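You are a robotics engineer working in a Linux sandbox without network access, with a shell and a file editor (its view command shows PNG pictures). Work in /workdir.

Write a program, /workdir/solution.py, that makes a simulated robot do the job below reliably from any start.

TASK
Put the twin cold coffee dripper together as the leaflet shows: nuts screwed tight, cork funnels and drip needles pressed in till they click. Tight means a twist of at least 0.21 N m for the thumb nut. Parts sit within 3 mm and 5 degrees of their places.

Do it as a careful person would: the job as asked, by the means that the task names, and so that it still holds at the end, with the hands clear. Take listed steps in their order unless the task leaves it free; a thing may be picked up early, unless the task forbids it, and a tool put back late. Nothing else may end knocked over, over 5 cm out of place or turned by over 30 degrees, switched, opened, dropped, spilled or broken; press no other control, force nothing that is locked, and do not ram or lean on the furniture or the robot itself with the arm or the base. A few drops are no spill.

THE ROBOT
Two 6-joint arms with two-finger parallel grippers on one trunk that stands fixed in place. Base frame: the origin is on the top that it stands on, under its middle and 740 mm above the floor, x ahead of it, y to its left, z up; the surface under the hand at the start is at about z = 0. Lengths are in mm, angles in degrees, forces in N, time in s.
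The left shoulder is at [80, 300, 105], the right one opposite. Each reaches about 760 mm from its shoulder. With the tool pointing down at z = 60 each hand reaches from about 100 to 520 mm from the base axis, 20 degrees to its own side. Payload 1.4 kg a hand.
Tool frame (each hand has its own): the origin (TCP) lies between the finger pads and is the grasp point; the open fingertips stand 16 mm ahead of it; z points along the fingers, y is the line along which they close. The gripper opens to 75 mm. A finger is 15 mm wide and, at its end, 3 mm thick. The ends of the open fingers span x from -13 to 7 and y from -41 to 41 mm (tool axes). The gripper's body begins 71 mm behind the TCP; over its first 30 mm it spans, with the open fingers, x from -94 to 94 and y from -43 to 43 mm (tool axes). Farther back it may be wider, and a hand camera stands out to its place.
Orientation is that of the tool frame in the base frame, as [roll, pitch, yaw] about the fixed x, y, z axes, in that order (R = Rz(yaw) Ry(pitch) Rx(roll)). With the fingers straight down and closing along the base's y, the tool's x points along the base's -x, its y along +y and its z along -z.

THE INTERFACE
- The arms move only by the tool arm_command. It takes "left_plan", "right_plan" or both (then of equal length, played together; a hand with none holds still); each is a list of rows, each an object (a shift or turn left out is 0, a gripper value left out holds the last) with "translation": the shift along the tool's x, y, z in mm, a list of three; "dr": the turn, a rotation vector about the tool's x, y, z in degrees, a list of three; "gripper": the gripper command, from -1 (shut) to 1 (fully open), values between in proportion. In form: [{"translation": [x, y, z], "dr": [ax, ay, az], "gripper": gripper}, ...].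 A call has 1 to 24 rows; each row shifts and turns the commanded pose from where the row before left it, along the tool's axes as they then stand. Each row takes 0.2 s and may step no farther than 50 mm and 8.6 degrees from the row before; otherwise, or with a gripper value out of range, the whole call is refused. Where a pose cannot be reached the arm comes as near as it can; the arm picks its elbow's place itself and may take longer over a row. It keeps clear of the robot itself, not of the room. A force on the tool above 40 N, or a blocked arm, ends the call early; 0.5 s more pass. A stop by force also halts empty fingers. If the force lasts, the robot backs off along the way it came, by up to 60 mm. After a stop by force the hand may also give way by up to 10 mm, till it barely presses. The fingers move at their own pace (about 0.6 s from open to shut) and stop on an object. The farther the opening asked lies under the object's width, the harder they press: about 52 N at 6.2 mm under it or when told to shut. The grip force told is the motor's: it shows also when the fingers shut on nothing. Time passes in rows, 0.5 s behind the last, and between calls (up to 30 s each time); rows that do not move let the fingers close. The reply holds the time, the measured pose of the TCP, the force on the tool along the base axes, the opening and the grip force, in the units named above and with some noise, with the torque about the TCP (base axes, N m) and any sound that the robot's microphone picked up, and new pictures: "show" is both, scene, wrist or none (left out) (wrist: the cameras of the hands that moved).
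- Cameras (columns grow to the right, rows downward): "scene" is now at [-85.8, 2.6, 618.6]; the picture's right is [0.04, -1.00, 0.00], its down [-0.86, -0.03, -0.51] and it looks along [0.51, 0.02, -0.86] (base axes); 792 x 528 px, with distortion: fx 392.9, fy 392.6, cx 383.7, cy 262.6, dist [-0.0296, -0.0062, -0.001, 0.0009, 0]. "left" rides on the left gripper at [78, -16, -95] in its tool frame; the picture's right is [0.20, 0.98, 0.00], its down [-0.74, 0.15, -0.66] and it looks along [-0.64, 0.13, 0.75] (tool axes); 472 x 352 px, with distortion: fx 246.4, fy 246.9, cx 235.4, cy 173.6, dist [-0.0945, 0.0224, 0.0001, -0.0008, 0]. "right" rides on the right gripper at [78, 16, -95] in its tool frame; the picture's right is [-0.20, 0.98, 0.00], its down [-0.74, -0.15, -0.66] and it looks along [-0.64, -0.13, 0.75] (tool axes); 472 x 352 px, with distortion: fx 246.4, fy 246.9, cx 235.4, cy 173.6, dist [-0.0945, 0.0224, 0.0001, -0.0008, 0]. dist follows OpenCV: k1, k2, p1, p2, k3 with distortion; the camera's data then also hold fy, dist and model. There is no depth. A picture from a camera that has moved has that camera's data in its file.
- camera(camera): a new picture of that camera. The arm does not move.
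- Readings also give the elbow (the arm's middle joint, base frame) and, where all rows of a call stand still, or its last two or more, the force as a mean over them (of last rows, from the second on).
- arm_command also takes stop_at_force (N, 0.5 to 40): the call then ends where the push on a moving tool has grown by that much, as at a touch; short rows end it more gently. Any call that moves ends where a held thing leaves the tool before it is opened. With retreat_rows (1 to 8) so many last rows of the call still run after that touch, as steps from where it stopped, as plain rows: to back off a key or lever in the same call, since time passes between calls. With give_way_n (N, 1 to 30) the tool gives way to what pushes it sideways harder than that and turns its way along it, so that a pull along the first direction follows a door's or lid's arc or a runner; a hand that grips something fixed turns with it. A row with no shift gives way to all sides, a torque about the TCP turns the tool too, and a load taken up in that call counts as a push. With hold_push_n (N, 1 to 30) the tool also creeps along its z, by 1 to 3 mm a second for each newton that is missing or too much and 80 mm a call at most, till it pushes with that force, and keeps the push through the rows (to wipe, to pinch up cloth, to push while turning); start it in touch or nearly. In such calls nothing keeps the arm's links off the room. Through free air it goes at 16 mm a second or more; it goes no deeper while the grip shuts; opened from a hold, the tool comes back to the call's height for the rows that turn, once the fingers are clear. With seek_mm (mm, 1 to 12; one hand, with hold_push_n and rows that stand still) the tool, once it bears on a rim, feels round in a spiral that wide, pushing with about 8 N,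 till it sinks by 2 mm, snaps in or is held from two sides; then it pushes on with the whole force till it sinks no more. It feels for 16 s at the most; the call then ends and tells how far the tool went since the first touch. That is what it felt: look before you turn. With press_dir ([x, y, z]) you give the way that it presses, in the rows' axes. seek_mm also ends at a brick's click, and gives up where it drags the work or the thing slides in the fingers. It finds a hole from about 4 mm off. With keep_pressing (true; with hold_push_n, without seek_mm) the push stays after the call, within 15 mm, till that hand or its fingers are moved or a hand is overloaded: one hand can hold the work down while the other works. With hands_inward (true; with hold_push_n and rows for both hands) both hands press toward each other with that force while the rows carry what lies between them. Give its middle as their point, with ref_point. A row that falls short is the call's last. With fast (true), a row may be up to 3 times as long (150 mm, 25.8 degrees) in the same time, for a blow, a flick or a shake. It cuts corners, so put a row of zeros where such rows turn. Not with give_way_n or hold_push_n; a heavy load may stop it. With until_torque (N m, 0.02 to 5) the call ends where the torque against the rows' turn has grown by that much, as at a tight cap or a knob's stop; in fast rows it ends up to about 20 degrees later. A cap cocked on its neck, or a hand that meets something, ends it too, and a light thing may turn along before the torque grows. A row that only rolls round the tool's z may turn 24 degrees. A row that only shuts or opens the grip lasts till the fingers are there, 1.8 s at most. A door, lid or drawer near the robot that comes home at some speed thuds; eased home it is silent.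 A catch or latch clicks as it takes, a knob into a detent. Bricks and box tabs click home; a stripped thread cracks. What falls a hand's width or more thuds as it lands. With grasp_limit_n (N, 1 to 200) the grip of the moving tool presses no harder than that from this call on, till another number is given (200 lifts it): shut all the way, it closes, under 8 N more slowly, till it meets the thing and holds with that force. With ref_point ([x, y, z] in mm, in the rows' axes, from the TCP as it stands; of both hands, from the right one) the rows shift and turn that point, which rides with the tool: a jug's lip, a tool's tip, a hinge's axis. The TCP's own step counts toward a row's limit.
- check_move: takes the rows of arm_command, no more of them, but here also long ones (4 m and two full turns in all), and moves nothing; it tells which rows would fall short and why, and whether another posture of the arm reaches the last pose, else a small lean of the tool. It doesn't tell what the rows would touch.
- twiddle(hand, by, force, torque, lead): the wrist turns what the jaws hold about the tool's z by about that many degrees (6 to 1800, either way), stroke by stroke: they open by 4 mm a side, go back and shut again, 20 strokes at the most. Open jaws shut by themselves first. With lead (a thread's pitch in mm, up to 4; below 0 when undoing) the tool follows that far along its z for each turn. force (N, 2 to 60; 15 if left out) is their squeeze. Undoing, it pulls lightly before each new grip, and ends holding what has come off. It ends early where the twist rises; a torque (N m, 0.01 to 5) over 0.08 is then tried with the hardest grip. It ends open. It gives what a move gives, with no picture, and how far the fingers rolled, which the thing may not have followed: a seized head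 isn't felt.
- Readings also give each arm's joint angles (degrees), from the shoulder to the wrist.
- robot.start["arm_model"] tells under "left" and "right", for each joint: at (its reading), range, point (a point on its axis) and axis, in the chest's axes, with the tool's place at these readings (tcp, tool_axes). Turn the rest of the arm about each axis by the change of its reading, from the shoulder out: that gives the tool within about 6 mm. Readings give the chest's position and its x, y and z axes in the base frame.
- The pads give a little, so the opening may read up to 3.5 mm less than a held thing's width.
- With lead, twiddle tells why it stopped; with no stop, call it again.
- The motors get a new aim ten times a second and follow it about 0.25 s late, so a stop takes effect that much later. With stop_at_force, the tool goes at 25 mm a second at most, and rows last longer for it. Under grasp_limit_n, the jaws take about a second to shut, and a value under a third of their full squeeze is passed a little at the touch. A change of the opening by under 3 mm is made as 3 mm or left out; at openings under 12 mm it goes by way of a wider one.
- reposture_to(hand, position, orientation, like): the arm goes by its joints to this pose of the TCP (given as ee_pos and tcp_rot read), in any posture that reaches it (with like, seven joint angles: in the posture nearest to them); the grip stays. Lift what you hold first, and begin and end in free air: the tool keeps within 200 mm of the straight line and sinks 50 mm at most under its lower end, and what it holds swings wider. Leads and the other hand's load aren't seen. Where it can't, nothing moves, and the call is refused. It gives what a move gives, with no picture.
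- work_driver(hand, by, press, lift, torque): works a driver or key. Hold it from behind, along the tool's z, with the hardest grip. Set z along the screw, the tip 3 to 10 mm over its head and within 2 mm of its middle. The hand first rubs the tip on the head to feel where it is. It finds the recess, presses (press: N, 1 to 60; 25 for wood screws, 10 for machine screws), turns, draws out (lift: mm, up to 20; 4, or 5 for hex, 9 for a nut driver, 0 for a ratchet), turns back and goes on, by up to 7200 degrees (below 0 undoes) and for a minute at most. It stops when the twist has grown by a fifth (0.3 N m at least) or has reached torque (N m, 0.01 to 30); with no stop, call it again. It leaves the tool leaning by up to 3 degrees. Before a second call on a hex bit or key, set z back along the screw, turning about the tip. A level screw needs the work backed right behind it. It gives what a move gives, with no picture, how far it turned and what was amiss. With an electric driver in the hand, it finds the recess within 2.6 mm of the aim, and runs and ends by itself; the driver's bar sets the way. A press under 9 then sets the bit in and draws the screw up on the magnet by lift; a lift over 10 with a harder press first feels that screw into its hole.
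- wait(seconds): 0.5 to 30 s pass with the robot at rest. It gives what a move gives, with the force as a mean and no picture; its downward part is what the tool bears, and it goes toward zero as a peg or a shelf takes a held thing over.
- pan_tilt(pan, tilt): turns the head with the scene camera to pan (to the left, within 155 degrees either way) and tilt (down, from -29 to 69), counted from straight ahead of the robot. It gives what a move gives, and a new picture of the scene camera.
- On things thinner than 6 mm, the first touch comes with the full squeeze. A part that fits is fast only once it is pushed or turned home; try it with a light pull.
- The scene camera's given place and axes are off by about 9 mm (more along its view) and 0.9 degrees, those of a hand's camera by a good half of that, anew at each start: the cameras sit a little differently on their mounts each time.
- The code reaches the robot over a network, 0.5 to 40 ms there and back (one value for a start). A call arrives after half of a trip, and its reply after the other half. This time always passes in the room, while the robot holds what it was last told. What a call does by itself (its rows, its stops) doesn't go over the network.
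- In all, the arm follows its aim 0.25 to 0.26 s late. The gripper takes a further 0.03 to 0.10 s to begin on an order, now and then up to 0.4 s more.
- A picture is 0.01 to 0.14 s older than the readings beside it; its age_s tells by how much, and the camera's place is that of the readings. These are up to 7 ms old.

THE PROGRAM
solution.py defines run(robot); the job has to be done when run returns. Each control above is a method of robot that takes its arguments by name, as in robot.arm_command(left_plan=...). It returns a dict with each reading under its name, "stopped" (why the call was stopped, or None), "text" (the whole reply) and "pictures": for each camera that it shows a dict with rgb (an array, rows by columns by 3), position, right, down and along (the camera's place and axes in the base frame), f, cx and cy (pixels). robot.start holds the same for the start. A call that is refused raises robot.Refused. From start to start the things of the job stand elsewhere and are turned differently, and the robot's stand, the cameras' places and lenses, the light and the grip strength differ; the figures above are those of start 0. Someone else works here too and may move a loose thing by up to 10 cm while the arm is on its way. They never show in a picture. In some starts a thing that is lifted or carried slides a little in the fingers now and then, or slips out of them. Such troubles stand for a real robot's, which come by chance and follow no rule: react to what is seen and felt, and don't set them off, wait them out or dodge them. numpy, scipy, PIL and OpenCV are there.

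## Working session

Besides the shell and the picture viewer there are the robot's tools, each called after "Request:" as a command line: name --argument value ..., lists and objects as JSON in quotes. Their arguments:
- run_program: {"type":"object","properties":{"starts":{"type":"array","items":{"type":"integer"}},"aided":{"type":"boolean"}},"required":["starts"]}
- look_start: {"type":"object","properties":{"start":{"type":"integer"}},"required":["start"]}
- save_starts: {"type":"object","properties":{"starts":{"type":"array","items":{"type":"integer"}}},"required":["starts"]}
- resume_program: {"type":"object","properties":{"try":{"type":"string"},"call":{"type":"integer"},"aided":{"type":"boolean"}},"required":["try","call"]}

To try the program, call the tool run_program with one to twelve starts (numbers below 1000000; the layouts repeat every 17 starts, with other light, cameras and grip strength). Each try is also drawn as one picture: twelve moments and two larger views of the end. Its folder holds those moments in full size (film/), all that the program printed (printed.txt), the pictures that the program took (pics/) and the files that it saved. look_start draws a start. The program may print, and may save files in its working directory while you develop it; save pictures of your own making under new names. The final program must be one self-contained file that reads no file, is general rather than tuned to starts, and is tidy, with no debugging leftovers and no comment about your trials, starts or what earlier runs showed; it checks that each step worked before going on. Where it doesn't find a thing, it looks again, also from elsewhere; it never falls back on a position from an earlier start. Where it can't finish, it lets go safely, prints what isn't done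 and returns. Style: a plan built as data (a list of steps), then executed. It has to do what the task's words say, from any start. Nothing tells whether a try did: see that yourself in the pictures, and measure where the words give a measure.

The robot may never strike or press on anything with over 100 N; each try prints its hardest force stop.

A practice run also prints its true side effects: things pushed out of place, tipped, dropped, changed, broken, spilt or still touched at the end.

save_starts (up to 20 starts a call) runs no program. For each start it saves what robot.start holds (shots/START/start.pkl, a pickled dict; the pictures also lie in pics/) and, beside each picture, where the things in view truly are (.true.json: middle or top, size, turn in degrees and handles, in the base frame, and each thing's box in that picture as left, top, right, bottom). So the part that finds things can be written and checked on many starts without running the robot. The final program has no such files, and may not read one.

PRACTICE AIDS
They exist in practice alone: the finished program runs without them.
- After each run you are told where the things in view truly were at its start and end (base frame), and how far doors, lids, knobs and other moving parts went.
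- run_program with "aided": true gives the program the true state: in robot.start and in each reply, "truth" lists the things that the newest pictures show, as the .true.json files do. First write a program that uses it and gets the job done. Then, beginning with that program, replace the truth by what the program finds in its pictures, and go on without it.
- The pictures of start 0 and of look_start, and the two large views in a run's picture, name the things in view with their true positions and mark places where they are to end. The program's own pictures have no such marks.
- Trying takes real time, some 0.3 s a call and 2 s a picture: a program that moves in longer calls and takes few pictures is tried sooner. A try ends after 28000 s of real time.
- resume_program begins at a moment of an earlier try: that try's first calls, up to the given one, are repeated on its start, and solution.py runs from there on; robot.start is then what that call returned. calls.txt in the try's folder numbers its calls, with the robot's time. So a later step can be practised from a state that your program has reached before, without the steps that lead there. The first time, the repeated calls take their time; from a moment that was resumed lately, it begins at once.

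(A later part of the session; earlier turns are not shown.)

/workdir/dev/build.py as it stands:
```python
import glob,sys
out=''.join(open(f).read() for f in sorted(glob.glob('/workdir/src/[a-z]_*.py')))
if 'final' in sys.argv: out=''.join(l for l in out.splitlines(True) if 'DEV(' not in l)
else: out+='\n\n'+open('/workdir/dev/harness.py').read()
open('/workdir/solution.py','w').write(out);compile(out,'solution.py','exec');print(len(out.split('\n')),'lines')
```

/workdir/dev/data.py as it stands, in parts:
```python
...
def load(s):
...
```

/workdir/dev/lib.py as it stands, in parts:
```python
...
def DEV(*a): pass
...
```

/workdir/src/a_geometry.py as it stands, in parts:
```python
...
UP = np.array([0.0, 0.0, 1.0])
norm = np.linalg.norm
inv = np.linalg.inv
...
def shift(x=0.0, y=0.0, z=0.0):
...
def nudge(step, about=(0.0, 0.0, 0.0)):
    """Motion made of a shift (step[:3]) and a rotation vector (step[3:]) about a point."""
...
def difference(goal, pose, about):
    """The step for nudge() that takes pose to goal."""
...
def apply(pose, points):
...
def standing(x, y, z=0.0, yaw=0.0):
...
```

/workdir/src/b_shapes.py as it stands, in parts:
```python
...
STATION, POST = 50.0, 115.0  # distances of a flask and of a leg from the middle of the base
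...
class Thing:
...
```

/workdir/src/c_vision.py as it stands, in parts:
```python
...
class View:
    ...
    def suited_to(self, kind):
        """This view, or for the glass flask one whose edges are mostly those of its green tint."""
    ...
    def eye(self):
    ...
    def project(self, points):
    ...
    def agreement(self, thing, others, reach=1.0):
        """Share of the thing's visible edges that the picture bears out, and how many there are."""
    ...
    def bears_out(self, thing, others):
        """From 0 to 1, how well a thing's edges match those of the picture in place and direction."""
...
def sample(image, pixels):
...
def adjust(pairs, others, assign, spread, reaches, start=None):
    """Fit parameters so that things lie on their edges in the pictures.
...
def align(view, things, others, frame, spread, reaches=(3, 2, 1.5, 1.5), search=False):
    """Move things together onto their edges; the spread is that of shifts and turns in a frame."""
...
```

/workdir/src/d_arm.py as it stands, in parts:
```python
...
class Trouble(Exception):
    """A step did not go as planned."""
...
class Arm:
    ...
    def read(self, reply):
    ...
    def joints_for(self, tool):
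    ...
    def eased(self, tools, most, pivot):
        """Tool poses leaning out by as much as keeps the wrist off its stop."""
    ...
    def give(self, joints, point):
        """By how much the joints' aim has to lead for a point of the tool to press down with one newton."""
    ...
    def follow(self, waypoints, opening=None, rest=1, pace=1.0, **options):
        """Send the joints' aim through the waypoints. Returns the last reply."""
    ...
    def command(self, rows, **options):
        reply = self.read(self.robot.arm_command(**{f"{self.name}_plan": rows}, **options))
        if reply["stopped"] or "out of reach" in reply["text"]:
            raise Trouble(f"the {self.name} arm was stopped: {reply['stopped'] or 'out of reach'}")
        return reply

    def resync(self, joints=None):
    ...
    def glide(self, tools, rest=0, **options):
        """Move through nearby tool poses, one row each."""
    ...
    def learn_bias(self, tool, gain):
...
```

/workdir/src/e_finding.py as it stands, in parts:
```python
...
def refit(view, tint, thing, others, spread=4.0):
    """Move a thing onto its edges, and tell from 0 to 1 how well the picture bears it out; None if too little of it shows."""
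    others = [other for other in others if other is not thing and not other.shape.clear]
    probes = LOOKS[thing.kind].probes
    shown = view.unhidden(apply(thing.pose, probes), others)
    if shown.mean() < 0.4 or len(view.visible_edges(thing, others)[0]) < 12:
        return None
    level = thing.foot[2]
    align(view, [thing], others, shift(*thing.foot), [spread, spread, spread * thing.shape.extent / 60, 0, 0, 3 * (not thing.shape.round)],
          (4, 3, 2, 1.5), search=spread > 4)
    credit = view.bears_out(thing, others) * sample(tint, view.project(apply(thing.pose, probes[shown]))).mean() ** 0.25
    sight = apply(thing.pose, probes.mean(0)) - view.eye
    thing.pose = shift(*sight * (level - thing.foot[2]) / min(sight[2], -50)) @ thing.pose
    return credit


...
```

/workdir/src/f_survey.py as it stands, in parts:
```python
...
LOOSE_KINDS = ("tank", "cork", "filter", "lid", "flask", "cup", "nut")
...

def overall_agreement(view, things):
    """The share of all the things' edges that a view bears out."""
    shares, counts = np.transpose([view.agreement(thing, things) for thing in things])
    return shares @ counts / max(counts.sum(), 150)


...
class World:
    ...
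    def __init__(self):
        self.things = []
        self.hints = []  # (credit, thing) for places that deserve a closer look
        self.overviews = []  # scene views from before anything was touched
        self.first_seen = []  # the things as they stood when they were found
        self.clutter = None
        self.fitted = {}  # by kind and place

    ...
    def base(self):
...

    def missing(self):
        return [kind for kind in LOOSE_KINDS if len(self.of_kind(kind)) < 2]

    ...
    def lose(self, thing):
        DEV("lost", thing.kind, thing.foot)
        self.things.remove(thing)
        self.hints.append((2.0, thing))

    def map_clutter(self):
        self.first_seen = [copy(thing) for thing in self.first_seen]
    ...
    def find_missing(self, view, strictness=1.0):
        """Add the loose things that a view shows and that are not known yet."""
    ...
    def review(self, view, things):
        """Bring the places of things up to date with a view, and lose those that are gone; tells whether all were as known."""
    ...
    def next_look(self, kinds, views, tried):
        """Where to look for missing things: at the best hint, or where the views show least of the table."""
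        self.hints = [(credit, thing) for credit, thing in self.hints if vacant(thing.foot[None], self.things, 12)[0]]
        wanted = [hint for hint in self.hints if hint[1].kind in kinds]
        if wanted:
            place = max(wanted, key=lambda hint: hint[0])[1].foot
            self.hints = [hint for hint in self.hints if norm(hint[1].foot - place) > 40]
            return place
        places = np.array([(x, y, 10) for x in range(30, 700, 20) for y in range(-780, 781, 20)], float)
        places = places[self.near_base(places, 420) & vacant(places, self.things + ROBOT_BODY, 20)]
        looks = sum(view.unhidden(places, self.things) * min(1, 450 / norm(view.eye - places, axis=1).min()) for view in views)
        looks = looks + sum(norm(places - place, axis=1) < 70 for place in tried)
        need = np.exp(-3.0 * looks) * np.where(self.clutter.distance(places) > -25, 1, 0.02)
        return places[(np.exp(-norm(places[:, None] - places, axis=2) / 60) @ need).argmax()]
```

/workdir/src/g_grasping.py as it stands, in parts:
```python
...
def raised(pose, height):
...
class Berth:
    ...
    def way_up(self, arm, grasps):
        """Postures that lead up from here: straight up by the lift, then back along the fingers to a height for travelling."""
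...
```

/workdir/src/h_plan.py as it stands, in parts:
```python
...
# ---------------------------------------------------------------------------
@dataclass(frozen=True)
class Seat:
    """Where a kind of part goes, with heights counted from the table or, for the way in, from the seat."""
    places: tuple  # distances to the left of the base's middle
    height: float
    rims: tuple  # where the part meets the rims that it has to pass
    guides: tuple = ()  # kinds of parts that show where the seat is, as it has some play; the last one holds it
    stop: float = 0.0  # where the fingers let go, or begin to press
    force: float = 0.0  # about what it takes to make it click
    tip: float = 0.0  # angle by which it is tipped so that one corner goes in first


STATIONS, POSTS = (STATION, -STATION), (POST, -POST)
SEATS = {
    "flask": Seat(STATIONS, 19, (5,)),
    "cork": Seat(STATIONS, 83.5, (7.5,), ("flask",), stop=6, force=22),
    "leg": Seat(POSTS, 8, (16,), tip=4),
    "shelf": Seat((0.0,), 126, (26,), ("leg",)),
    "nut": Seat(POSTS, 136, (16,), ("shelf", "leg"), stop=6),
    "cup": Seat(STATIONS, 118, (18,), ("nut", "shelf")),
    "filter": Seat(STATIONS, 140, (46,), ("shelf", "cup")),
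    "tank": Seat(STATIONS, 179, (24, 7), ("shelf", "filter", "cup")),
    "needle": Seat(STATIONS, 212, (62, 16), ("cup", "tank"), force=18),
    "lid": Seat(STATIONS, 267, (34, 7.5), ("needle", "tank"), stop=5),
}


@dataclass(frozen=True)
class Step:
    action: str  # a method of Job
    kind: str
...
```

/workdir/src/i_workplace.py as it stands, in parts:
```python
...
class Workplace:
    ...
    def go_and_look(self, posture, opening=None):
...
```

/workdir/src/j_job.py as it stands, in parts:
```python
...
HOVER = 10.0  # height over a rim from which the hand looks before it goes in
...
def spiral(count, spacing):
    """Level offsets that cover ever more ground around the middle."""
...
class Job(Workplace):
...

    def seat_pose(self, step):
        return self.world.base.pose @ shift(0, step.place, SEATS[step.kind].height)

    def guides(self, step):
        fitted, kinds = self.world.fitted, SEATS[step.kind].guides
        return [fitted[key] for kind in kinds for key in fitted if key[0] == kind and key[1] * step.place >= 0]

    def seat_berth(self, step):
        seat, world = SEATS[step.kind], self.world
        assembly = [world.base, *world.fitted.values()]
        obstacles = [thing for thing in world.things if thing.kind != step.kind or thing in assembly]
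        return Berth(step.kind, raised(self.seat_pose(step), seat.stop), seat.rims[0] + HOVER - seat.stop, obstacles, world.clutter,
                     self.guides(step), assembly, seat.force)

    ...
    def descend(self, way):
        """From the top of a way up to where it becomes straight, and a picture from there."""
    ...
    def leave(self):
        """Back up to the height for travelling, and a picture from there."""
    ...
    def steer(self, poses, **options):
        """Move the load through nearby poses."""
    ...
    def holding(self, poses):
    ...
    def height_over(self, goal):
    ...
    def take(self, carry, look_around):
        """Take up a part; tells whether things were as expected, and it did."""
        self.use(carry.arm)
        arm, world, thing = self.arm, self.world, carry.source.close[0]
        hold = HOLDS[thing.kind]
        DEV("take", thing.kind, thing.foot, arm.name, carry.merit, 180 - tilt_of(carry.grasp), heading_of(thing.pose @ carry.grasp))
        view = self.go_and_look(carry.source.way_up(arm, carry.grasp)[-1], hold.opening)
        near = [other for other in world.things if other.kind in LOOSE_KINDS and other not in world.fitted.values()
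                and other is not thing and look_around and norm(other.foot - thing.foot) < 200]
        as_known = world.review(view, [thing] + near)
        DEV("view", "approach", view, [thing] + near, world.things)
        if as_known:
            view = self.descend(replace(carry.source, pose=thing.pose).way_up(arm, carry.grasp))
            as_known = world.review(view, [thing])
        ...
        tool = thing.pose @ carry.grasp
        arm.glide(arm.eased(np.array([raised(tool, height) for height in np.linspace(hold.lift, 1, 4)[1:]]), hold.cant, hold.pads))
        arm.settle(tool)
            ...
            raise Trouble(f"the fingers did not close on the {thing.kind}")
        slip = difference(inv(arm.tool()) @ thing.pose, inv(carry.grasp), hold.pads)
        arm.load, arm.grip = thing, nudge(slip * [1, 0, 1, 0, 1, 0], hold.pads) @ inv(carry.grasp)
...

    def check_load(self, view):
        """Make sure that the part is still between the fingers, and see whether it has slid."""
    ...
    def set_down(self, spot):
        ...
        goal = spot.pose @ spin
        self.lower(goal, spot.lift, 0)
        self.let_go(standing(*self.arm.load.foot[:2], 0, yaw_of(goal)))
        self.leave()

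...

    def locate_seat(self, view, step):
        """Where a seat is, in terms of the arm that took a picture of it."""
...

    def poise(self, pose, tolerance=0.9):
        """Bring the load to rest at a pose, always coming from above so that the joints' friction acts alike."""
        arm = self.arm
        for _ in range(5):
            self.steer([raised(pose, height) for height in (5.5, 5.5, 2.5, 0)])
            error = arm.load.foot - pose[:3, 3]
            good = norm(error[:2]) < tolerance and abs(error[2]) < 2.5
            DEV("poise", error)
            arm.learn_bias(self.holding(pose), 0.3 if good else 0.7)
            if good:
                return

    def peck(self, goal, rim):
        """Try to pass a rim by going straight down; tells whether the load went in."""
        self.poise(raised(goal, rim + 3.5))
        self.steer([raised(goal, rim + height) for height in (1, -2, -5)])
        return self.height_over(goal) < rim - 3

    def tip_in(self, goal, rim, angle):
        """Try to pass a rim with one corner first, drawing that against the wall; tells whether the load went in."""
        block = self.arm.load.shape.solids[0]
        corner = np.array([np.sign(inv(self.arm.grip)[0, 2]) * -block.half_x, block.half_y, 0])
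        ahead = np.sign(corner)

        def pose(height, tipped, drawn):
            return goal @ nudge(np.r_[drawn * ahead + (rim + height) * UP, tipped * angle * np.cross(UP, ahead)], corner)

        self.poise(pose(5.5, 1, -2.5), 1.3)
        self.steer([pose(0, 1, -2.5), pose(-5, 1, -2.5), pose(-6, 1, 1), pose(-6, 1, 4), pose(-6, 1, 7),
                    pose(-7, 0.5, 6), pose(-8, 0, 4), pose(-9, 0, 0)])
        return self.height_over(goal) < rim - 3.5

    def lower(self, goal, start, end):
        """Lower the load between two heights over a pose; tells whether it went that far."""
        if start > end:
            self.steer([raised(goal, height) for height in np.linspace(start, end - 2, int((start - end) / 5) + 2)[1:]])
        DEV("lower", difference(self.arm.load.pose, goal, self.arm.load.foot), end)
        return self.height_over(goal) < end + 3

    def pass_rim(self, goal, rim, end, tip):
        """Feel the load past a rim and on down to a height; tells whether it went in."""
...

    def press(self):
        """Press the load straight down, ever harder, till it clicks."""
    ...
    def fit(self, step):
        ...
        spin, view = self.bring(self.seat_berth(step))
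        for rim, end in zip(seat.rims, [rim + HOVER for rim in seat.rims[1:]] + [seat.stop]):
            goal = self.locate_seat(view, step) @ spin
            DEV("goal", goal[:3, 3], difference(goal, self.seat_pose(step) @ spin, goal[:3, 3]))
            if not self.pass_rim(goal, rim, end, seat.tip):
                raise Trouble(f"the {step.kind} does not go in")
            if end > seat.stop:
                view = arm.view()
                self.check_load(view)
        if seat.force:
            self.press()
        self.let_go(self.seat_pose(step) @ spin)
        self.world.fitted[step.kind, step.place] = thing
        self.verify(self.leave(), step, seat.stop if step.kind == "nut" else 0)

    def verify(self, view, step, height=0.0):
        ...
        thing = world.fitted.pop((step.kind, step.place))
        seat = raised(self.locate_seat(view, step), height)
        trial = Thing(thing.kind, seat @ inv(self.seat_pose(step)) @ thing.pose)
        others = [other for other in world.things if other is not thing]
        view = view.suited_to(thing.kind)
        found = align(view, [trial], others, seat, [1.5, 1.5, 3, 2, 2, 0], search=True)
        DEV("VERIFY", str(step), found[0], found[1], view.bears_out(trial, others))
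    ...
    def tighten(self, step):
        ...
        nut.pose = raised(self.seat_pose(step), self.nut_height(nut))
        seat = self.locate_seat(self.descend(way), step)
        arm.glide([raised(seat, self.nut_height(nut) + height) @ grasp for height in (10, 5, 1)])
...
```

```bash
cd /workdir; echo "{}" > dev/conf.txt; python3 - <<'EOF'
import re
def sub(path, old, new, count=1):
    s=open(path).read()
    assert s.count(old)>=1, (path, old)
    open(path,'w').write(s.replace(old,new,count))

# ---- plan
s=open('src/h_plan.py').read()
a=s.index('@dataclass(frozen=True)\nclass Seat'); b=s.index('@dataclass(frozen=True)\nclass Step')
s=s[:a]+'''@dataclass(frozen=True)
class Seat:
    """Where a kind of part goes, with heights counted from the table or, for the way in, from the seat."""
    places: tuple  # distances to the left of the base's middle
    height: float
    rims: tuple  # where the part meets the rims that it has to pass
    holder: str  # the part that it moves with
    play: float  # by how much it may stand off there
    beside: tuple = ()  # kinds of parts that the fingers come close to
    shove: float = 3.0  # N that may help it past a rim
    stop: float = 0.0  # where the fingers let go, or begin to press
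    force: float = 0.0  # about what it takes to make it click


STATIONS, POSTS = (STATION, -STATION), (POST, -POST)
SEATS = {
    "flask": Seat(STATIONS, 19, (5,), "base", 0.8, shove=4),
    "cork": Seat(STATIONS, 83.5, (7.5,), "flask", 0.3, ("flask",), stop=6, force=22),
    "leg": Seat(POSTS, 8, (16,), "shelf", 0.6, shove=13),
    "shelf": Seat((0.0,), 126, (26,), "base", 2.0, ("leg",), shove=4),
    "nut": Seat(POSTS, 136, (16,), "leg", 0.2, ("shelf", "leg"), stop=6),
    "cup": Seat(STATIONS, 118, (18,), "shelf", 0.6, ("nut", "shelf")),
    "filter": Seat(STATIONS, 140, (46,), "cup", 0.6, ("shelf", "cup")),
    "tank": Seat(STATIONS, 179, (24, 7), "cup", 0.8, ("shelf", "filter", "cup")),
    "needle": Seat(STATIONS, 212, (62, 16), "tank", 0.3, ("cup", "tank"), shove=0, force=18),
    "lid": Seat(STATIONS, 267, (34, 7.5), "tank", 0.4, ("needle", "tank"), stop=5),
}


'''+s[b:]
s+='''

class Sighting:
    """The dripper as a hand's camera sees it, with each part standing off its holder as the picture tells."""

    ARM_SPREAD = np.array([2.5, 2.5, 2, 0.35, 0.35, 0.35])

    def __init__(self, world, view, step):
        self.world, self.key = world, (step.kind, step.place)
        self.frame = shift(*world.seat(*self.key)[:3, 3])
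        self.copies = {thing: copy(thing) for thing in world.things}
        self.parts = {key: thing for key, thing in world.fitted.items() if key[1] * step.place >= 0}
        self.fixtures = [thing for thing in world.things if thing.kind in ("base", "leg rack", "needle rack")]
        self.keys = list({*self.parts, self.key})
        plays = [SEATS[key[0]].play * (1 if key in self.parts else 0.3) for key in self.keys]
        shown, scene = [self.copies[thing] for thing in self.fixtures + list(self.parts.values())], list(self.copies.values())
        start, _ = align(view, shown, scene, self.frame, self.ARM_SPREAD, (4,), search=True)
        spread = np.r_[self.ARM_SPREAD, np.outer(plays, [1, 1, 0.15]).ravel()]
        pairs = [(view.suited_to(thing.kind), thing) for thing in shown]
        values, errors = adjust(pairs, scene, self.assign, spread, (5, 4, 3, 2, 1.5), np.r_[start, np.zeros(3 * len(plays))])
        self.credit = overall_agreement(view, shown, scene)
        DEV("locate", values[:6], self.credit, {key: offset[:2] for key, offset in self.offsets.items() if norm(offset) > 0.4})
        DEV("view", "seat", view, shown, scene)

    def assign(self, values):
        self.common = self.frame @ nudge(values[:6]) @ inv(self.frame)
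        self.offsets = dict(zip(self.keys, values[6:].reshape(-1, 3)))
        for thing in self.fixtures:
            self.copies[thing].pose = self.common @ thing.pose
        for key, thing in self.parts.items():
            motion = self.motion(*key)
            if thing.kind == "leg":  # its foot stays in the slot
                stud = thing.foot + STUD_HEIGHT * UP
                motion = nudge(np.r_[0, 0, 0, np.degrees(np.cross(UP, apply(motion, stud) - stud) / STUD_HEIGHT)], thing.foot)
            self.copies[thing].pose = self.common @ motion @ thing.pose

    def motion(self, kind, place):
        """How a part stands off from where it belongs on the base."""
        key = kind, place * (kind != "shelf")
        if key not in self.offsets:
            return np.eye(4)
        seat, (x, y, yaw) = self.world.seat(*key), self.offsets[key]
        return self.motion(SEATS[kind].holder, place) @ seat @ standing(x, y, 0, yaw) @ inv(seat)

    def seat(self):
        return self.common @ self.motion(*self.key) @ self.world.seat(*self.key)
'''
s=s.replace("STATIONS, POSTS = (STATION, -STATION), (POST, -POST)\n","STATIONS, POSTS = (STATION, -STATION), (POST, -POST)\nSTUD_HEIGHT = 130.0  # of the middle of a leg's stud over its foot\n")
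open('src/h_plan.py','w').write(s)

sub('src/f_survey.py','''def overall_agreement(view, things):
    """The share of all the things' edges that a view bears out."""
    shares, counts = np.transpose([view.agreement(thing, things) for thing in things])''','''def overall_agreement(view, things, others):
    """The share of all the things' edges that a view bears out."""
    shares, counts = np.transpose([view.agreement(thing, others) for thing in things])''')
sub('src/i_workplace.py','overall_agreement(view, things)','overall_agreement(view, things, things)',9)
sub('src/f_survey.py','''    def missing(self):''','''    def seat(self, kind, place):
        return self.base.pose @ shift(0, place, SEATS[kind].height)

    def missing(self):''')
sub('src/f_survey.py','''        self.things.remove(thing)
        self.hints.append((2.0, thing))
''','''        self.things.remove(thing)
        self.hints.append((2.0, thing))
        self.lost_at = thing.foot
''')
sub('src/f_survey.py','''        self.overviews = []''','''        self.lost_at = None  # where the last thing went missing
        self.overviews = []''')
sub('src/f_survey.py','''        return places[(np.exp(''','''        if self.lost_at is not None:
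            need *= 1 + 40 * np.exp(-(norm((places - self.lost_at)[:, :2], axis=1) / 120) ** 4)
        return places[(np.exp(''')
sub('src/e_finding.py','''    credit = view.bears_out(thing, others) * sample(tint, view.project(apply(thing.pose, probes[shown]))).mean() ** 0.25
''','''    colour = sample(tint, view.project(apply(thing.pose, probes[shown]))).mean()
    credit = view.bears_out(thing, others) * max(colour, 0.12) ** 0.25  # in the hand's shadow the colour tells little
''')
s=open('src/e_finding.py').read()
s+='''

def pinpoint(views, thing, others):
    """The pose of a thing in terms of the arm that took some pictures of it, whose idea of the table's level may be off."""
    seen = copy(thing)

    def assign(values):
        seen.pose = thing.pose @ standing(*values)

    pairs = [(view.suited_to(thing.kind), seen) for view in views]
    values, _ = adjust(pairs, [other for other in others if other is not thing], assign, [3, 3, 1.5, 0.01 if thing.shape.round else 2], (4, 3, 2, 1.5))
    DEV("pinpoint", values)
    return seen.pose
'''
open('src/e_finding.py','w').write(s)

sub('src/d_arm.py','''        reply = self.read(self.robot.arm_command(**{f"{self.name}_plan": rows}, **options))
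''','''        try:
            reply = self.read(self.robot.arm_command(**{f"{self.name}_plan": rows}, **options))
        except self.robot.Refused as refusal:
            raise Trouble(f"the {self.name} arm refused to move: {refusal}") from refusal
''')

s=open('src/j_job.py').read()
s=s.replace('''    def seat_pose(self, step):
        return self.world.base.pose @ shift(0, step.place, SEATS[step.kind].height)

    def guides(self, step):
        fitted, kinds = self.world.fitted, SEATS[step.kind].guides
        return [fitted[key] for kind in kinds for key in fitted if key[0] == kind and key[1] * step.place >= 0]
''','''    def seat_pose(self, step):
        return self.world.seat(step.kind, step.place)

    def beside(self, step):
        return [thing for (kind, place), thing in self.world.fitted.items() if kind in SEATS[step.kind].beside and place * step.place >= 0]
''').replace('self.guides(step)','self.beside(step)')
a=s.index('        view = self.go_and_look(carry.source.way_up'); b=s.index('        arm.glide(arm.eased(np.array([raised(tool')
s=s[:a]+'''        views = [self.go_and_look(carry.source.way_up(arm, carry.grasp)[-1], hold.opening)]
        near = [other for other in world.things if other.kind in LOOSE_KINDS and other not in world.fitted.values()
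                and other is not thing and look_around and norm(other.foot - thing.foot) < 200]
        as_known = world.review(views[0], [thing] + near)
        DEV("view", "approach", views[0], [thing] + near, world.things)
        if as_known:
            views.append(self.descend(replace(carry.source, pose=thing.pose).way_up(arm, carry.grasp)))
            as_known = world.review(views[1], [thing])
            if not as_known:
                DEV("view", "look", views[1], [thing], world.things)
                views.append(self.leave())
        if not as_known:
            world.find_missing(views[-1])
            return False
        pose = pinpoint(views, thing, world.things)
        DEV("view", "look", views[1], [Thing(thing.kind, pose)], [other for other in world.things if other is not thing])
        DEV("truth", arm, Thing(thing.kind, pose))
        self.way_out = replace(carry.source, pose=pose).way_up(arm, carry.grasp)
        tool = pose @ carry.grasp
'''+s[b:]
s=s.replace("slip = difference(inv(arm.tool()) @ thing.pose, inv(carry.grasp), hold.pads)","slip = difference(inv(arm.tool()) @ pose, inv(carry.grasp), hold.pads)")
s=s.replace('''        self.lower(goal, spot.lift, 0)
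''','''        self.lower(goal, -2, 3, 0)
''')
a=s.index('    def locate_seat'); b=s.index('    def press(self)')
s=s[:a]+'''    def poise(self, pose, tolerance=0.9):
        """Bring the load to rest at a pose, always coming from above so that the joints' friction acts alike."""
        arm = self.arm
        for _ in range(5):
            self.steer([raised(pose, height) for height in (5.5, 5.5, 2.5, 0)])
            error = arm.load.foot - pose[:3, 3]
            good = norm(error[:2]) < tolerance and abs(error[2]) < 3.5
            DEV("poise", error)
            arm.learn_bias(self.holding(pose), 0.3 if good else 0.7)
            if good:
                return

    def lower(self, goal, end, enough, shove):
        """Lower the load to a height over a pose, with a push if it sticks; tells whether it came down far enough."""
        arm, start = self.arm, self.height_over(goal)
        if start > end + 2:
            self.steer([raised(goal, height) for height in np.linspace(start, end, int((start - end) / 4) + 2)[1:]])
        joints = arm.joints_for(self.holding(raised(goal, end + 2)))
        for force in np.arange(shove, 2, -4)[::-1]:
            if self.height_over(goal) > enough:
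                DEV("shove", force, self.height_over(goal))
                arm.follow([joints + arm.bias + force * arm.give(joints, arm.grip[:3, 3])], rest=0)
        DEV("lower", difference(arm.load.pose, goal, arm.load.foot), end, enough)
        return self.height_over(goal) < enough

    def pass_rim(self, goal, rim, end, shove):
        """Try to bring the load past a rim and on down to a height; tells whether it went in."""
        self.poise(raised(goal, rim + 5))
        if rim - end > 6:
            if not self.lower(goal, rim - 6, rim - 3.5, shove):
                return False
            goal = shift(*(self.arm.load.foot - goal[:3, 3]) * [0.5, 0.5, 0]) @ goal
        return self.lower(goal, end - 2, end + 3, shove)

    def rise(self, goal, height):
        """Bring the load back up to a height over a pose, and take a picture from there."""
        heights = np.linspace(self.height_over(goal), height, int(abs(height - self.height_over(goal)) / 8) + 2)
        return self.arm.view(self.steer([raised(goal, height) for height in heights], rest=1, show="wrist"))

'''+s[b:]
a=s.index('        for rim, end in zip(seat.rims'); b=s.index('        if seat.force:\n            self.press()')
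s=s[:a]+'''        for rim, end in zip(seat.rims, [rim + HOVER for rim in seat.rims[1:]] + [seat.stop]):
            for offset in spiral(7, 1.1):
                goal = shift(*offset) @ Sighting(self.world, view, step).seat() @ spin
                DEV("goal", offset, difference(goal, self.seat_pose(step) @ spin, goal[:3, 3]))
                if self.pass_rim(goal, rim, end, seat.shove):
                    break
                view = self.rise(goal, rim + HOVER)
                self.check_load(view)
            else:
                raise Trouble(f"the {step.kind} does not go in")
            if end > seat.stop:
                view = arm.view()
                self.check_load(view)
'''+s[b:]
s=s.replace("seat = raised(self.locate_seat(view, step), height)","sighting = Sighting(world, view, step)\n        seat = raised(sighting.seat(), height)")
s=s.replace("        others = [other for other in world.things if other is not thing]\n        view = view.suited_to(thing.kind)\n","        others = [seen for other, seen in sighting.copies.items() if other is not thing]\n        view = view.suited_to(thing.kind)\n")
s=s.replace("seat = self.locate_seat(self.descend(way), step)","seat = Sighting(world, self.descend(way), step).seat()")
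open('src/j_job.py','w').write(s)
EOF
python3 dev/build.py; tail -1 runs/036_start1/log.txt; cat dev/lib.py
```

```text
2115 lines
END sim 545.6 real 771 cpu 33
import glob,pickle,sys,time,json,os
def DEV(*a): pass
for _f in sorted(glob.glob('/workdir/src/[a-y]_*.py')): exec(compile(open(_f).read(),_f,'exec'))
np.set_printoptions(precision=2,suppress=True,linewidth=200)
NAMES={'coffee flask':'flask','cork funnel':'cork','dripper leg':'leg','dripper shelf':'shelf','thumb nut':'nut','grounds cup':'cup','mesh filter':'filter','water tank':'tank','drip needle':'needle','tank lid':'lid'}
class Fake:
    def __init__(s,start): s.start=start
def draw(view,things,others=None,S=2,col=(0,255,0),img=None):
    if img is None: img=cv2.resize(view.rgb,None,fx=S,fy=S,interpolation=cv2.INTER_CUBIC)
    for t in things:
        P,_=view.visible_edges(t,things if others is None else others)
        for u in view.project(P): cv2.circle(img,tuple(np.round(((u+.5)*S-.5)*8).astype(int)),7,col,-1,cv2.LINE_AA,3)
    return img
def save(f,img): cv2.imwrite(f,np.ascontiguousarray(img[...,::-1]))
def grid(ims,cols):
    h=max(i.shape[0] for i in ims);w=max(i.shape[1] for i in ims);M=np.zeros((h*((len(ims)+cols-1)//cols),w*cols,3),np.uint8)
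    for k,i in enumerate(ims): M[k//cols*h:k//cols*h+i.shape[0],k%cols*w:k%cols*w+i.shape[1]]=i
    return M
```

Request:
run_program --starts '[0,1,2,3,4,5,6,7]' --aided true

```text
start 0: the program ran to its end; ended at 317 s after 174 calls; force stops 0; side effects: none; picture: runs/039_start0/film.png
truly, at the start (base frame, mm): dripper shelf middle [245.0, -30.0, 17.0], turned -90.0 degrees; dripper leg middle [490.0, 20.0, 76.0], turned -90.0 degrees; coffee flask middle [113.0, -52.0, 36.0], turned -65.0 degrees; grounds cup middle [398.0, 277.0, 34.0], turned -13.0 degrees; mesh filter middle [231.0, 335.0, 30.0], turned 12.0 degrees; water tank middle [506.0, 275.0, 48.0], turned -175.0 degrees; tank lid middle [464.0, 172.0, 8.0], turned 104.0 degrees; dripper leg middle [490.0, -80.0, 76.0], turned -90.0 degrees; coffee flask middle [235.0, -333.0, 36.0], turned -85.0 degrees; grounds cup middle [339.0, -254.0, 34.0], turned -24.0 degrees; mesh filter middle [132.0, -232.0, 30.0], turned -8.0 degrees; water tank middle [653.0, -326.0, 48.0], turned -99.0 degrees; tank lid middle [477.0, -155.0, 8.0], turned -170.0 degrees; cork funnel middle [106.0, 101.0, 8.0], turned 166.0 degrees; thumb nut middle [200.0, 244.0, 8.0], turned -12.0 degrees; drip needle middle [230.0, -217.0, 52.0], turned 90.0 degrees
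truly, at the end (base frame, mm): dripper shelf middle [245.0, -30.0, 17.0], turned -90.0 degrees; dripper leg middle [490.0, 20.0, 76.0], turned -90.0 degrees; coffee flask middle [370.0, 21.0, 55.0], turned -106.0 degrees; grounds cup middle [398.0, 277.0, 34.0], turned -13.0 degrees; mesh filter middle [231.0, 335.0, 30.0], turned 12.0 degrees; water tank middle [506.0, 275.0, 48.0], turned -175.0 degrees; tank lid middle [464.0, 172.0, 8.0], turned 104.0 degrees; dripper leg middle [490.0, -80.0, 76.0], turned -90.0 degrees; coffee flask middle [369.0, -80.0, 55.0], turned -16.0 degrees; grounds cup middle [339.0, -254.0, 34.0], turned -24.0 degrees; mesh filter middle [132.0, -232.0, 30.0], turned -8.0 degrees; water tank middle [653.0, -326.0, 48.0], turned -99.0 degrees; tank lid middle [477.0, -155.0, 8.0], turned -170.0 degrees; cork funnel middle [370.0, 21.0, 92.0], turned 124.0 degrees; thumb nut middle [200.0, 244.0, 8.0], turned -12.0 degrees; drip needle middle [230.0, -217.0, 52.0], turned 90.0 degrees
Stopped, because the cork did not click. Not done: fit the right cork, fit the left leg, fit the right leg, fit the shelf, fit the left nut, tighten the left nut, fit the right nut, tighten the right nut, fit the left cup, fit the right cup, fit the left filter, fit the right filter, fit the left tank, fit the right tank, fit the left needle, fit the right needle, fit the left lid, fit the right lid.

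start 1: the program ran to its end; ended at 1239 s after 638 calls; force stops 0; side effects: none; picture: runs/039_start1/film.png
truly, at the start (base frame, mm): dripper shelf middle [245.0, 70.0, 17.0], turned -90.0 degrees; dripper leg middle [490.0, 120.0, 76.0], turned -90.0 degrees; coffee flask middle [147.0, 184.0, 36.0], turned -118.0 degrees; grounds cup middle [475.0, 242.0, 34.0], turned -118.0 degrees; mesh filter middle [391.0, 309.0, 30.0], turned 91.0 degrees; water tank middle [492.0, 355.0, 48.0], turned 171.0 degrees; dripper leg middle [490.0, 20.0, 76.0], turned -90.0 degrees; coffee flask middle [131.0, -148.0, 36.0], turned -85.0 degrees; grounds cup middle [316.0, -143.0, 34.0], turned -120.0 degrees; mesh filter middle [425.0, -168.0, 30.0], turned -16.0 degrees; water tank middle [473.0, -77.0, 48.0], turned -8.0 degrees; tank lid middle [291.0, -237.0, 8.0], turned -163.0 degrees; cork funnel middle [284.0, 276.0, 8.0], turned 101.0 degrees; thumb nut middle [199.0, 304.0, 8.0], turned 66.0 degrees; drip needle middle [230.0, -117.0, 52.0], turned 90.0 degrees; cork funnel middle [619.0, -220.0, 8.0], turned -66.0 degrees
truly, at the end (base frame, mm): dripper shelf middle [370.0, 70.0, 131.0], turned -90.0 degrees; dripper leg middle [370.0, 185.0, 80.0], turned -90.0 degrees; coffee flask middle [369.0, 19.0, 55.0], turned -147.0 degrees; grounds cup middle [371.0, 20.0, 152.0], turned -149.0 degrees; water tank middle [371.0, 120.0, 226.0], turned 141.0 degrees; tank lid middle [249.0, 461.0, 8.0], turned 173.0 degrees; dripper leg middle [370.0, -45.0, 80.0], turned -90.0 degrees; coffee flask middle [370.0, 121.0, 55.0], turned -36.0 degrees; grounds cup middle [370.0, 120.0, 152.0], turned -111.0 degrees; mesh filter middle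 [372.0, 19.0, 170.0], turned -14.0 degrees; water tank middle [495.0, -216.0, 48.0], turned -35.0 degrees; tank lid middle [291.0, -237.0, 8.0], turned -163.0 degrees; cork funnel middle [370.0, 121.0, 92.0], turned 72.0 degrees; thumb nut middle [370.0, 185.0, 144.0], turned -16.0 degrees; drip needle middle [495.0, -216.0, 77.0], turned 132.0 degrees; cork funnel middle [369.0, 19.0, 92.0], turned -17.0 degrees
Stopped, because the needle does not go in. Not done: fit the right needle, fit the left lid, fit the right lid.

start 2: the program ran to its end; ended at 300 s after 114 calls; force stops 0; side effects: none; picture: runs/039_start2/film.png
truly, at the start (base frame, mm): dripper shelf middle [245.0, 70.0, 17.0], turned -90.0 degrees; dripper leg middle [490.0, 120.0, 76.0], turned -90.0 degrees; coffee flask middle [132.0, 145.0, 36.0], turned 112.0 degrees; grounds cup middle [560.0, 452.0, 34.0], turned -27.0 degrees; mesh filter middle [481.0, 207.0, 30.0], turned 110.0 degrees; water tank middle [289.0, 406.0, 48.0], turned -1.0 degrees; tank lid middle [273.0, 300.0, 8.0], turned -64.0 degrees; dripper leg middle [490.0, 20.0, 76.0], turned -90.0 degrees; coffee flask middle [673.0, -226.0, 36.0], turned 113.0 degrees; grounds cup middle [480.0, -226.0, 34.0], turned 100.0 degrees; mesh filter middle [576.0, -207.0, 30.0], turned 156.0 degrees; water tank middle [334.0, -258.0, 48.0], turned -173.0 degrees; tank lid middle [372.0, -126.0, 8.0], turned 105.0 degrees; cork funnel middle [166.0, 247.0, 8.0], turned -10.0 degrees; thumb nut middle [455.0, 301.0, 8.0], turned -140.0 degrees; drip needle middle [230.0, -117.0, 52.0], turned 90.0 degrees
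truly, at the end (base frame, mm): dripper shelf middle [245.0, 70.0, 17.0], turned -90.0 degrees; dripper leg middle [490.0, 120.0, 76.0], turned -90.0 degrees; coffee flask middle [370.0, 119.0, 55.0], turned 72.0 degrees; grounds cup middle [560.0, 452.0, 34.0], turned -27.0 degrees; mesh filter middle [481.0, 207.0, 30.0], turned 110.0 degrees; water tank middle [289.0, 406.0, 48.0], turned -1.0 degrees; tank lid middle [273.0, 300.0, 8.0], turned -64.0 degrees; dripper leg middle [490.0, 20.0, 76.0], turned -90.0 degrees; coffee flask middle [371.0, 19.0, 55.0], turned 162.0 degrees; grounds cup middle [480.0, -226.0, 34.0], turned 100.0 degrees; mesh filter middle [576.0, -207.0, 30.0], turned 156.0 degrees; water tank middle [334.0, -258.0, 48.0], turned -173.0 degrees; tank lid middle [372.0, -126.0, 8.0], turned 105.0 degrees; cork funnel middle [166.0, 247.0, 8.0], turned -10.0 degrees; thumb nut middle [455.0, 301.0, 8.0], turned -140.0 degrees; drip needle middle [230.0, -117.0, 52.0], turned 90.0 degrees
Stopped, because the left arm was stopped: out of reach. Not done: fit the left cork, fit the right cork, fit the left leg, fit the right leg, fit the shelf, fit the left nut, tighten the left nut, fit the right nut, tighten the right nut, fit the left cup, fit the right cup, fit the left filter, fit the right filter, fit the left tank, fit the right tank, fit the left needle, fit the right needle, fit the left lid, fit the right lid.

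start 3: the program ran to its end; ended at 1013 s after 499 calls; force stops 0; side effects: none; picture: runs/039_start3/film.png
truly, at the start (base frame, mm): dripper shelf middle [245.0, 270.0, 17.0], turned -90.0 degrees; dripper leg middle [490.0, 320.0, 76.0], turned -90.0 degrees; coffee flask middle [464.0, 511.0, 36.0], turned -108.0 degrees; grounds cup middle [537.0, 651.0, 34.0], turned 123.0 degrees; mesh filter middle [361.0, 496.0, 30.0], turned 90.0 degrees; water tank middle [549.0, 530.0, 48.0], turned 88.0 degrees; tank lid middle [484.0, 407.0, 8.0], turned -155.0 degrees; dripper leg middle [490.0, 220.0, 76.0], turned -90.0 degrees; coffee flask middle [314.0, -58.0, 36.0], turned 2.0 degrees; grounds cup middle [407.0, -22.0, 34.0], turned -90.0 degrees; mesh filter middle [141.0, -57.0, 30.0], turned 78.0 degrees; water tank middle [485.0, 17.0, 48.0], turned 166.0 degrees; tank lid middle [610.0, -41.0, 8.0], turned 166.0 degrees; cork funnel middle [193.0, 475.0, 8.0], turned 160.0 degrees; drip needle middle [230.0, 83.0, 52.0], turned 90.0 degrees; cork funnel middle [392.0, 58.0, 8.0], turned 76.0 degrees
truly, at the end (base frame, mm): dripper shelf middle [370.0, 270.0, 131.0], turned -90.0 degrees; dripper leg middle [370.0, 385.0, 80.0], turned -90.0 degrees; coffee flask middle [370.0, 319.0, 55.0], turned -139.0 degrees; grounds cup middle [370.0, 320.0, 152.0], turned 64.0 degrees; water tank middle [371.0, 221.0, 226.0], turned 98.0 degrees; tank lid middle [371.0, 220.0, 275.0], turned -114.0 degrees; dripper leg middle [370.0, 155.0, 80.0], turned -90.0 degrees; coffee flask middle [369.0, 220.0, 55.0], turned 63.0 degrees; grounds cup middle [371.0, 220.0, 152.0], turned -60.0 degrees; water tank middle [371.0,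 320.0, 226.0], turned -163.0 degrees; tank lid middle [371.0, 320.0, 275.0], turned -174.0 degrees; cork funnel middle [370.0, 319.0, 92.0], turned 71.0 degrees; thumb nut middle [370.0, 155.0, 144.0], turned 141.0 degrees; drip needle middle [371.0, 221.0, 256.0], turned 141.0 degrees; cork funnel middle [369.0, 220.0, 92.0], turned 106.0 degrees; thumb nut middle [370.0, 385.0, 144.0], turned -118.0 degrees

start 4: the program ran to its end; ended at 896 s after 223 calls; force stops 0; side effects: none; picture: runs/039_start4/film.png
truly, at the start (base frame, mm): dripper shelf middle [245.0, -80.0, 17.0], turned -90.0 degrees; dripper leg middle [490.0, -30.0, 76.0], turned -90.0 degrees; coffee flask middle [274.0, 268.0, 36.0], turned 177.0 degrees; grounds cup middle [497.0, 208.0, 34.0], turned -56.0 degrees; mesh filter middle [482.0, 76.0, 30.0], turned -47.0 degrees; water tank middle [660.0, 225.0, 48.0], turned 151.0 degrees; tank lid middle [389.0, 198.0, 8.0], turned 87.0 degrees; dripper leg middle [490.0, -130.0, 76.0], turned -90.0 degrees; coffee flask middle [167.0, -215.0, 36.0], turned 7.0 degrees; grounds cup middle [380.0, -333.0, 34.0], turned -174.0 degrees; mesh filter middle [668.0, -372.0, 30.0], turned 4.0 degrees; water tank middle [479.0, -393.0, 48.0], turned 137.0 degrees; tank lid middle [482.0, -277.0, 8.0], turned 91.0 degrees; cork funnel middle [147.0, 57.0, 8.0], turned -114.0 degrees; thumb nut middle [148.0, 136.0, 8.0], turned -143.0 degrees; drip needle middle [230.0, -267.0, 52.0], turned 90.0 degrees
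truly, at the end (base frame, mm): dripper shelf middle [245.0, -80.0, 17.0], turned -90.0 degrees; dripper leg middle [490.0, -30.0, 76.0], turned -90.0 degrees; coffee flask middle [293.0, 357.0, 27.0], turned 167.0 degrees; grounds cup middle [497.0, 208.0, 34.0], turned -56.0 degrees; mesh filter middle [482.0, 76.0, 30.0], turned -47.0 degrees; water tank middle [660.0, 225.0, 48.0], turned 151.0 degrees; tank lid middle [389.0, 198.0, 8.0], turned 87.0 degrees; dripper leg middle [490.0, -130.0, 76.0], turned -90.0 degrees; coffee flask middle [369.0, -30.0, 55.0], turned 38.0 degrees; grounds cup middle [380.0, -333.0, 34.0], turned -174.0 degrees; mesh filter middle [668.0, -372.0, 30.0], turned 4.0 degrees; water tank middle [479.0, -393.0, 48.0], turned 137.0 degrees; tank lid middle [482.0, -277.0, 8.0], turned 91.0 degrees; cork funnel middle [147.0, 57.0, 8.0], turned -114.0 degrees; thumb nut middle [148.0, 136.0, 8.0], turned -143.0 degrees; drip needle middle [230.0, -267.0, 52.0], turned 90.0 degrees
Stopped, because no flask is to be found. Not done: fit the right flask, fit the left cork, fit the right cork, fit the left leg, fit the right leg, fit the shelf, fit the left nut, tighten the left nut, fit the right nut, tighten the right nut, fit the left cup, fit the right cup, fit the left filter, fit the right filter, fit the left tank, fit the right tank, fit the left needle, fit the right needle, fit the left lid, fit the right lid.

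start 5: the program ran to its end; ended at 199 s after 86 calls; force stops 0; side effects: none; picture: runs/039_start5/film.png
truly, at the start (base frame, mm): dripper shelf middle [245.0, 270.0, 17.0], turned -90.0 degrees; dripper leg middle [490.0, 320.0, 76.0], turned -90.0 degrees; coffee flask middle [131.0, 473.0, 36.0], turned -120.0 degrees; grounds cup middle [317.0, 470.0, 34.0], turned 31.0 degrees; mesh filter middle [567.0, 651.0, 30.0], turned -126.0 degrees; water tank middle [486.0, 585.0, 48.0], turned -97.0 degrees; tank lid middle [406.0, 470.0, 8.0], turned -89.0 degrees; dripper leg middle [490.0, 220.0, 76.0], turned -90.0 degrees; coffee flask middle [359.0, -44.0, 36.0], turned 30.0 degrees; grounds cup middle [387.0, 54.0, 34.0], turned 128.0 degrees; mesh filter middle [299.0, 46.0, 30.0], turned -25.0 degrees; water tank middle [588.0, -4.0, 48.0], turned -177.0 degrees; tank lid middle [480.0, 44.0, 8.0], turned 106.0 degrees; cork funnel middle [275.0, 566.0, 8.0], turned -76.0 degrees; thumb nut middle [489.0, 483.0, 8.0], turned 27.0 degrees; drip needle middle [230.0, 83.0, 52.0], turned 90.0 degrees
truly, at the end (base frame, mm): dripper shelf middle [245.0, 270.0, 17.0], turned -90.0 degrees; dripper leg middle [490.0, 320.0, 76.0], turned -90.0 degrees; coffee flask middle [369.0, 321.0, 55.0], turned -175.0 degrees; grounds cup middle [317.0, 470.0, 34.0], turned 31.0 degrees; mesh filter middle [567.0, 651.0, 30.0], turned -126.0 degrees; water tank middle [486.0, 585.0, 48.0], turned -97.0 degrees; tank lid middle [406.0, 470.0, 8.0], turned -89.0 degrees; dripper leg middle [490.0, 220.0, 76.0], turned -90.0 degrees; coffee flask middle [370.0, 220.0, 55.0], turned 21.0 degrees; grounds cup middle [387.0, 54.0,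 34.0], turned 128.0 degrees; mesh filter middle [299.0, 46.0, 30.0], turned -25.0 degrees; water tank middle [588.0, -4.0, 48.0], turned -177.0 degrees; tank lid middle [480.0, 44.0, 8.0], turned 106.0 degrees; cork funnel middle [275.0, 566.0, 8.0], turned -76.0 degrees; thumb nut middle [489.0, 483.0, 8.0], turned 27.0 degrees; drip needle middle [230.0, 83.0, 52.0], turned 90.0 degrees
Stopped, because the left arm was stopped: out of reach. Not done: fit the left cork, fit the right cork, fit the left leg, fit the right leg, fit the shelf, fit the left nut, tighten the left nut, fit the right nut, tighten the right nut, fit the left cup, fit the right cup, fit the left filter, fit the right filter, fit the left tank, fit the right tank, fit the left needle, fit the right needle, fit the left lid, fit the right lid.

start 6: the program ran to its end; ended at 1037 s after 541 calls; force stops 0; side effects: none; picture: runs/039_start6/film.png
truly, at the start (base frame, mm): dripper shelf middle [245.0, -230.0, 17.0], turned -90.0 degrees; dripper leg middle [490.0, -180.0, 76.0], turned -90.0 degrees; coffee flask middle [292.0, 150.0, 36.0], turned -19.0 degrees; grounds cup middle [287.0, 54.0, 34.0], turned 3.0 degrees; mesh filter middle [122.0, -179.0, 30.0], turned -45.0 degrees; water tank middle [461.0, 97.0, 48.0], turned 34.0 degrees; tank lid middle [436.0, -18.0, 8.0], turned 61.0 degrees; dripper leg middle [490.0, -280.0, 76.0], turned -90.0 degrees; coffee flask middle [103.0, -520.0, 36.0], turned 21.0 degrees; grounds cup middle [463.0, -528.0, 34.0], turned 37.0 degrees; mesh filter middle [488.0, -447.0, 30.0], turned 82.0 degrees; water tank middle [633.0, -538.0, 48.0], turned -132.0 degrees; tank lid middle [487.0, -371.0, 8.0],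 turned 97.0 degrees; cork funnel middle [145.0, 115.0, 8.0], turned -126.0 degrees; thumb nut middle [157.0, -28.0, 8.0], turned 179.0 degrees; drip needle middle [230.0, -417.0, 52.0], turned 90.0 degrees
truly, at the end (base frame, mm): dripper shelf middle [370.0, -230.0, 131.0], turned -89.0 degrees; dripper leg middle [370.0, -345.0, 80.0], turned -91.0 degrees; coffee flask middle [369.0, -279.0, 55.0], turned -110.0 degrees; grounds cup middle [371.0, -281.0, 152.0], turned -67.0 degrees; mesh filter middle [371.0, -282.0, 170.0], turned -81.0 degrees; water tank middle [371.0, -180.0, 226.0], turned -15.0 degrees; tank lid middle [371.0, -180.0, 275.0], turned 80.0 degrees; dripper leg middle [370.0, -115.0, 80.0], turned -91.0 degrees; coffee flask middle [369.0, -179.0, 55.0], turned 121.0 degrees; grounds cup middle [370.0, -180.0, 152.0], turned 87.0 degrees; mesh filter middle [370.0, -179.0, 170.0], turned 112.0 degrees; water tank middle [372.0, -280.0, 226.0], turned -131.0 degrees; tank lid middle [372.0, -280.0, 275.0], turned 48.0 degrees; cork funnel middle [369.0, -179.0, 92.0], turned 173.0 degrees; thumb nut middle [370.0, -115.0, 144.0], turned 80.0 degrees; drip needle middle [372.0, -280.0, 256.0], turned 149.0 degrees

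start 7: the program ran to its end; ended at 1265 s after 682 calls; force stops 0; side effects: none; picture: runs/039_start7/film.png
truly, at the start (base frame, mm): dripper shelf middle [245.0, 170.0, 17.0], turned -90.0 degrees; dripper leg middle [490.0, 220.0, 76.0], turned -90.0 degrees; coffee flask middle [111.0, 459.0, 36.0], turned 148.0 degrees; grounds cup middle [402.0, 452.0, 34.0], turned -92.0 degrees; mesh filter middle [487.0, 507.0, 30.0], turned 83.0 degrees; water tank middle [610.0, 484.0, 48.0], turned 108.0 degrees; tank lid middle [248.0, 519.0, 8.0], turned -70.0 degrees; dripper leg middle [490.0, 120.0, 76.0], turned -90.0 degrees; coffee flask middle [310.0, -138.0, 36.0], turned 141.0 degrees; grounds cup middle [160.0, -147.0, 34.0], turned 167.0 degrees; mesh filter middle [467.0, -51.0, 30.0], turned 96.0 degrees; water tank middle [540.0, -157.0, 48.0], turned 34.0 degrees; tank lid middle [475.0, 33.0, 8.0], turned 93.0 degrees; cork funnel middle [363.0, 374.0, 8.0], turned 101.0 degrees; thumb nut middle [157.0, 307.0, 8.0], turned 148.0 degrees; drip needle middle [230.0, -17.0, 52.0], turned 90.0 degrees
truly, at the end (base frame, mm): dripper shelf middle [370.0, 170.0, 131.0], turned -89.0 degrees; dripper leg middle [370.0, 285.0, 80.0], turned -91.0 degrees; coffee flask middle [370.0, 221.0, 55.0], turned 38.0 degrees; grounds cup middle [371.0, 120.0, 152.0], turned 170.0 degrees; water tank middle [371.0, 120.0, 226.0], turned 108.0 degrees; tank lid middle [370.0, 220.0, 275.0], turned -130.0 degrees; dripper leg middle [370.0, 55.0, 80.0], turned -90.0 degrees; coffee flask middle [369.0, 120.0, 55.0], turned -158.0 degrees; grounds cup middle [370.0, 220.0, 152.0], turned -123.0 degrees; water tank middle [371.0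, 221.0, 226.0], turned 65.0 degrees; tank lid middle [371.0, 120.0, 275.0], turned 89.0 degrees; cork funnel middle [369.0, 120.0, 92.0], turned 71.0 degrees; thumb nut middle [370.0, 55.0, 144.0], turned -84.0 degrees; drip needle middle [371.0, 221.0, 256.0], turned 149.0 degrees; cork funnel middle [370.0, 221.0, 92.0], turned -34.0 degrees; thumb nut middle [370.0, 285.0, 144.0], turned -18.0 degrees
```

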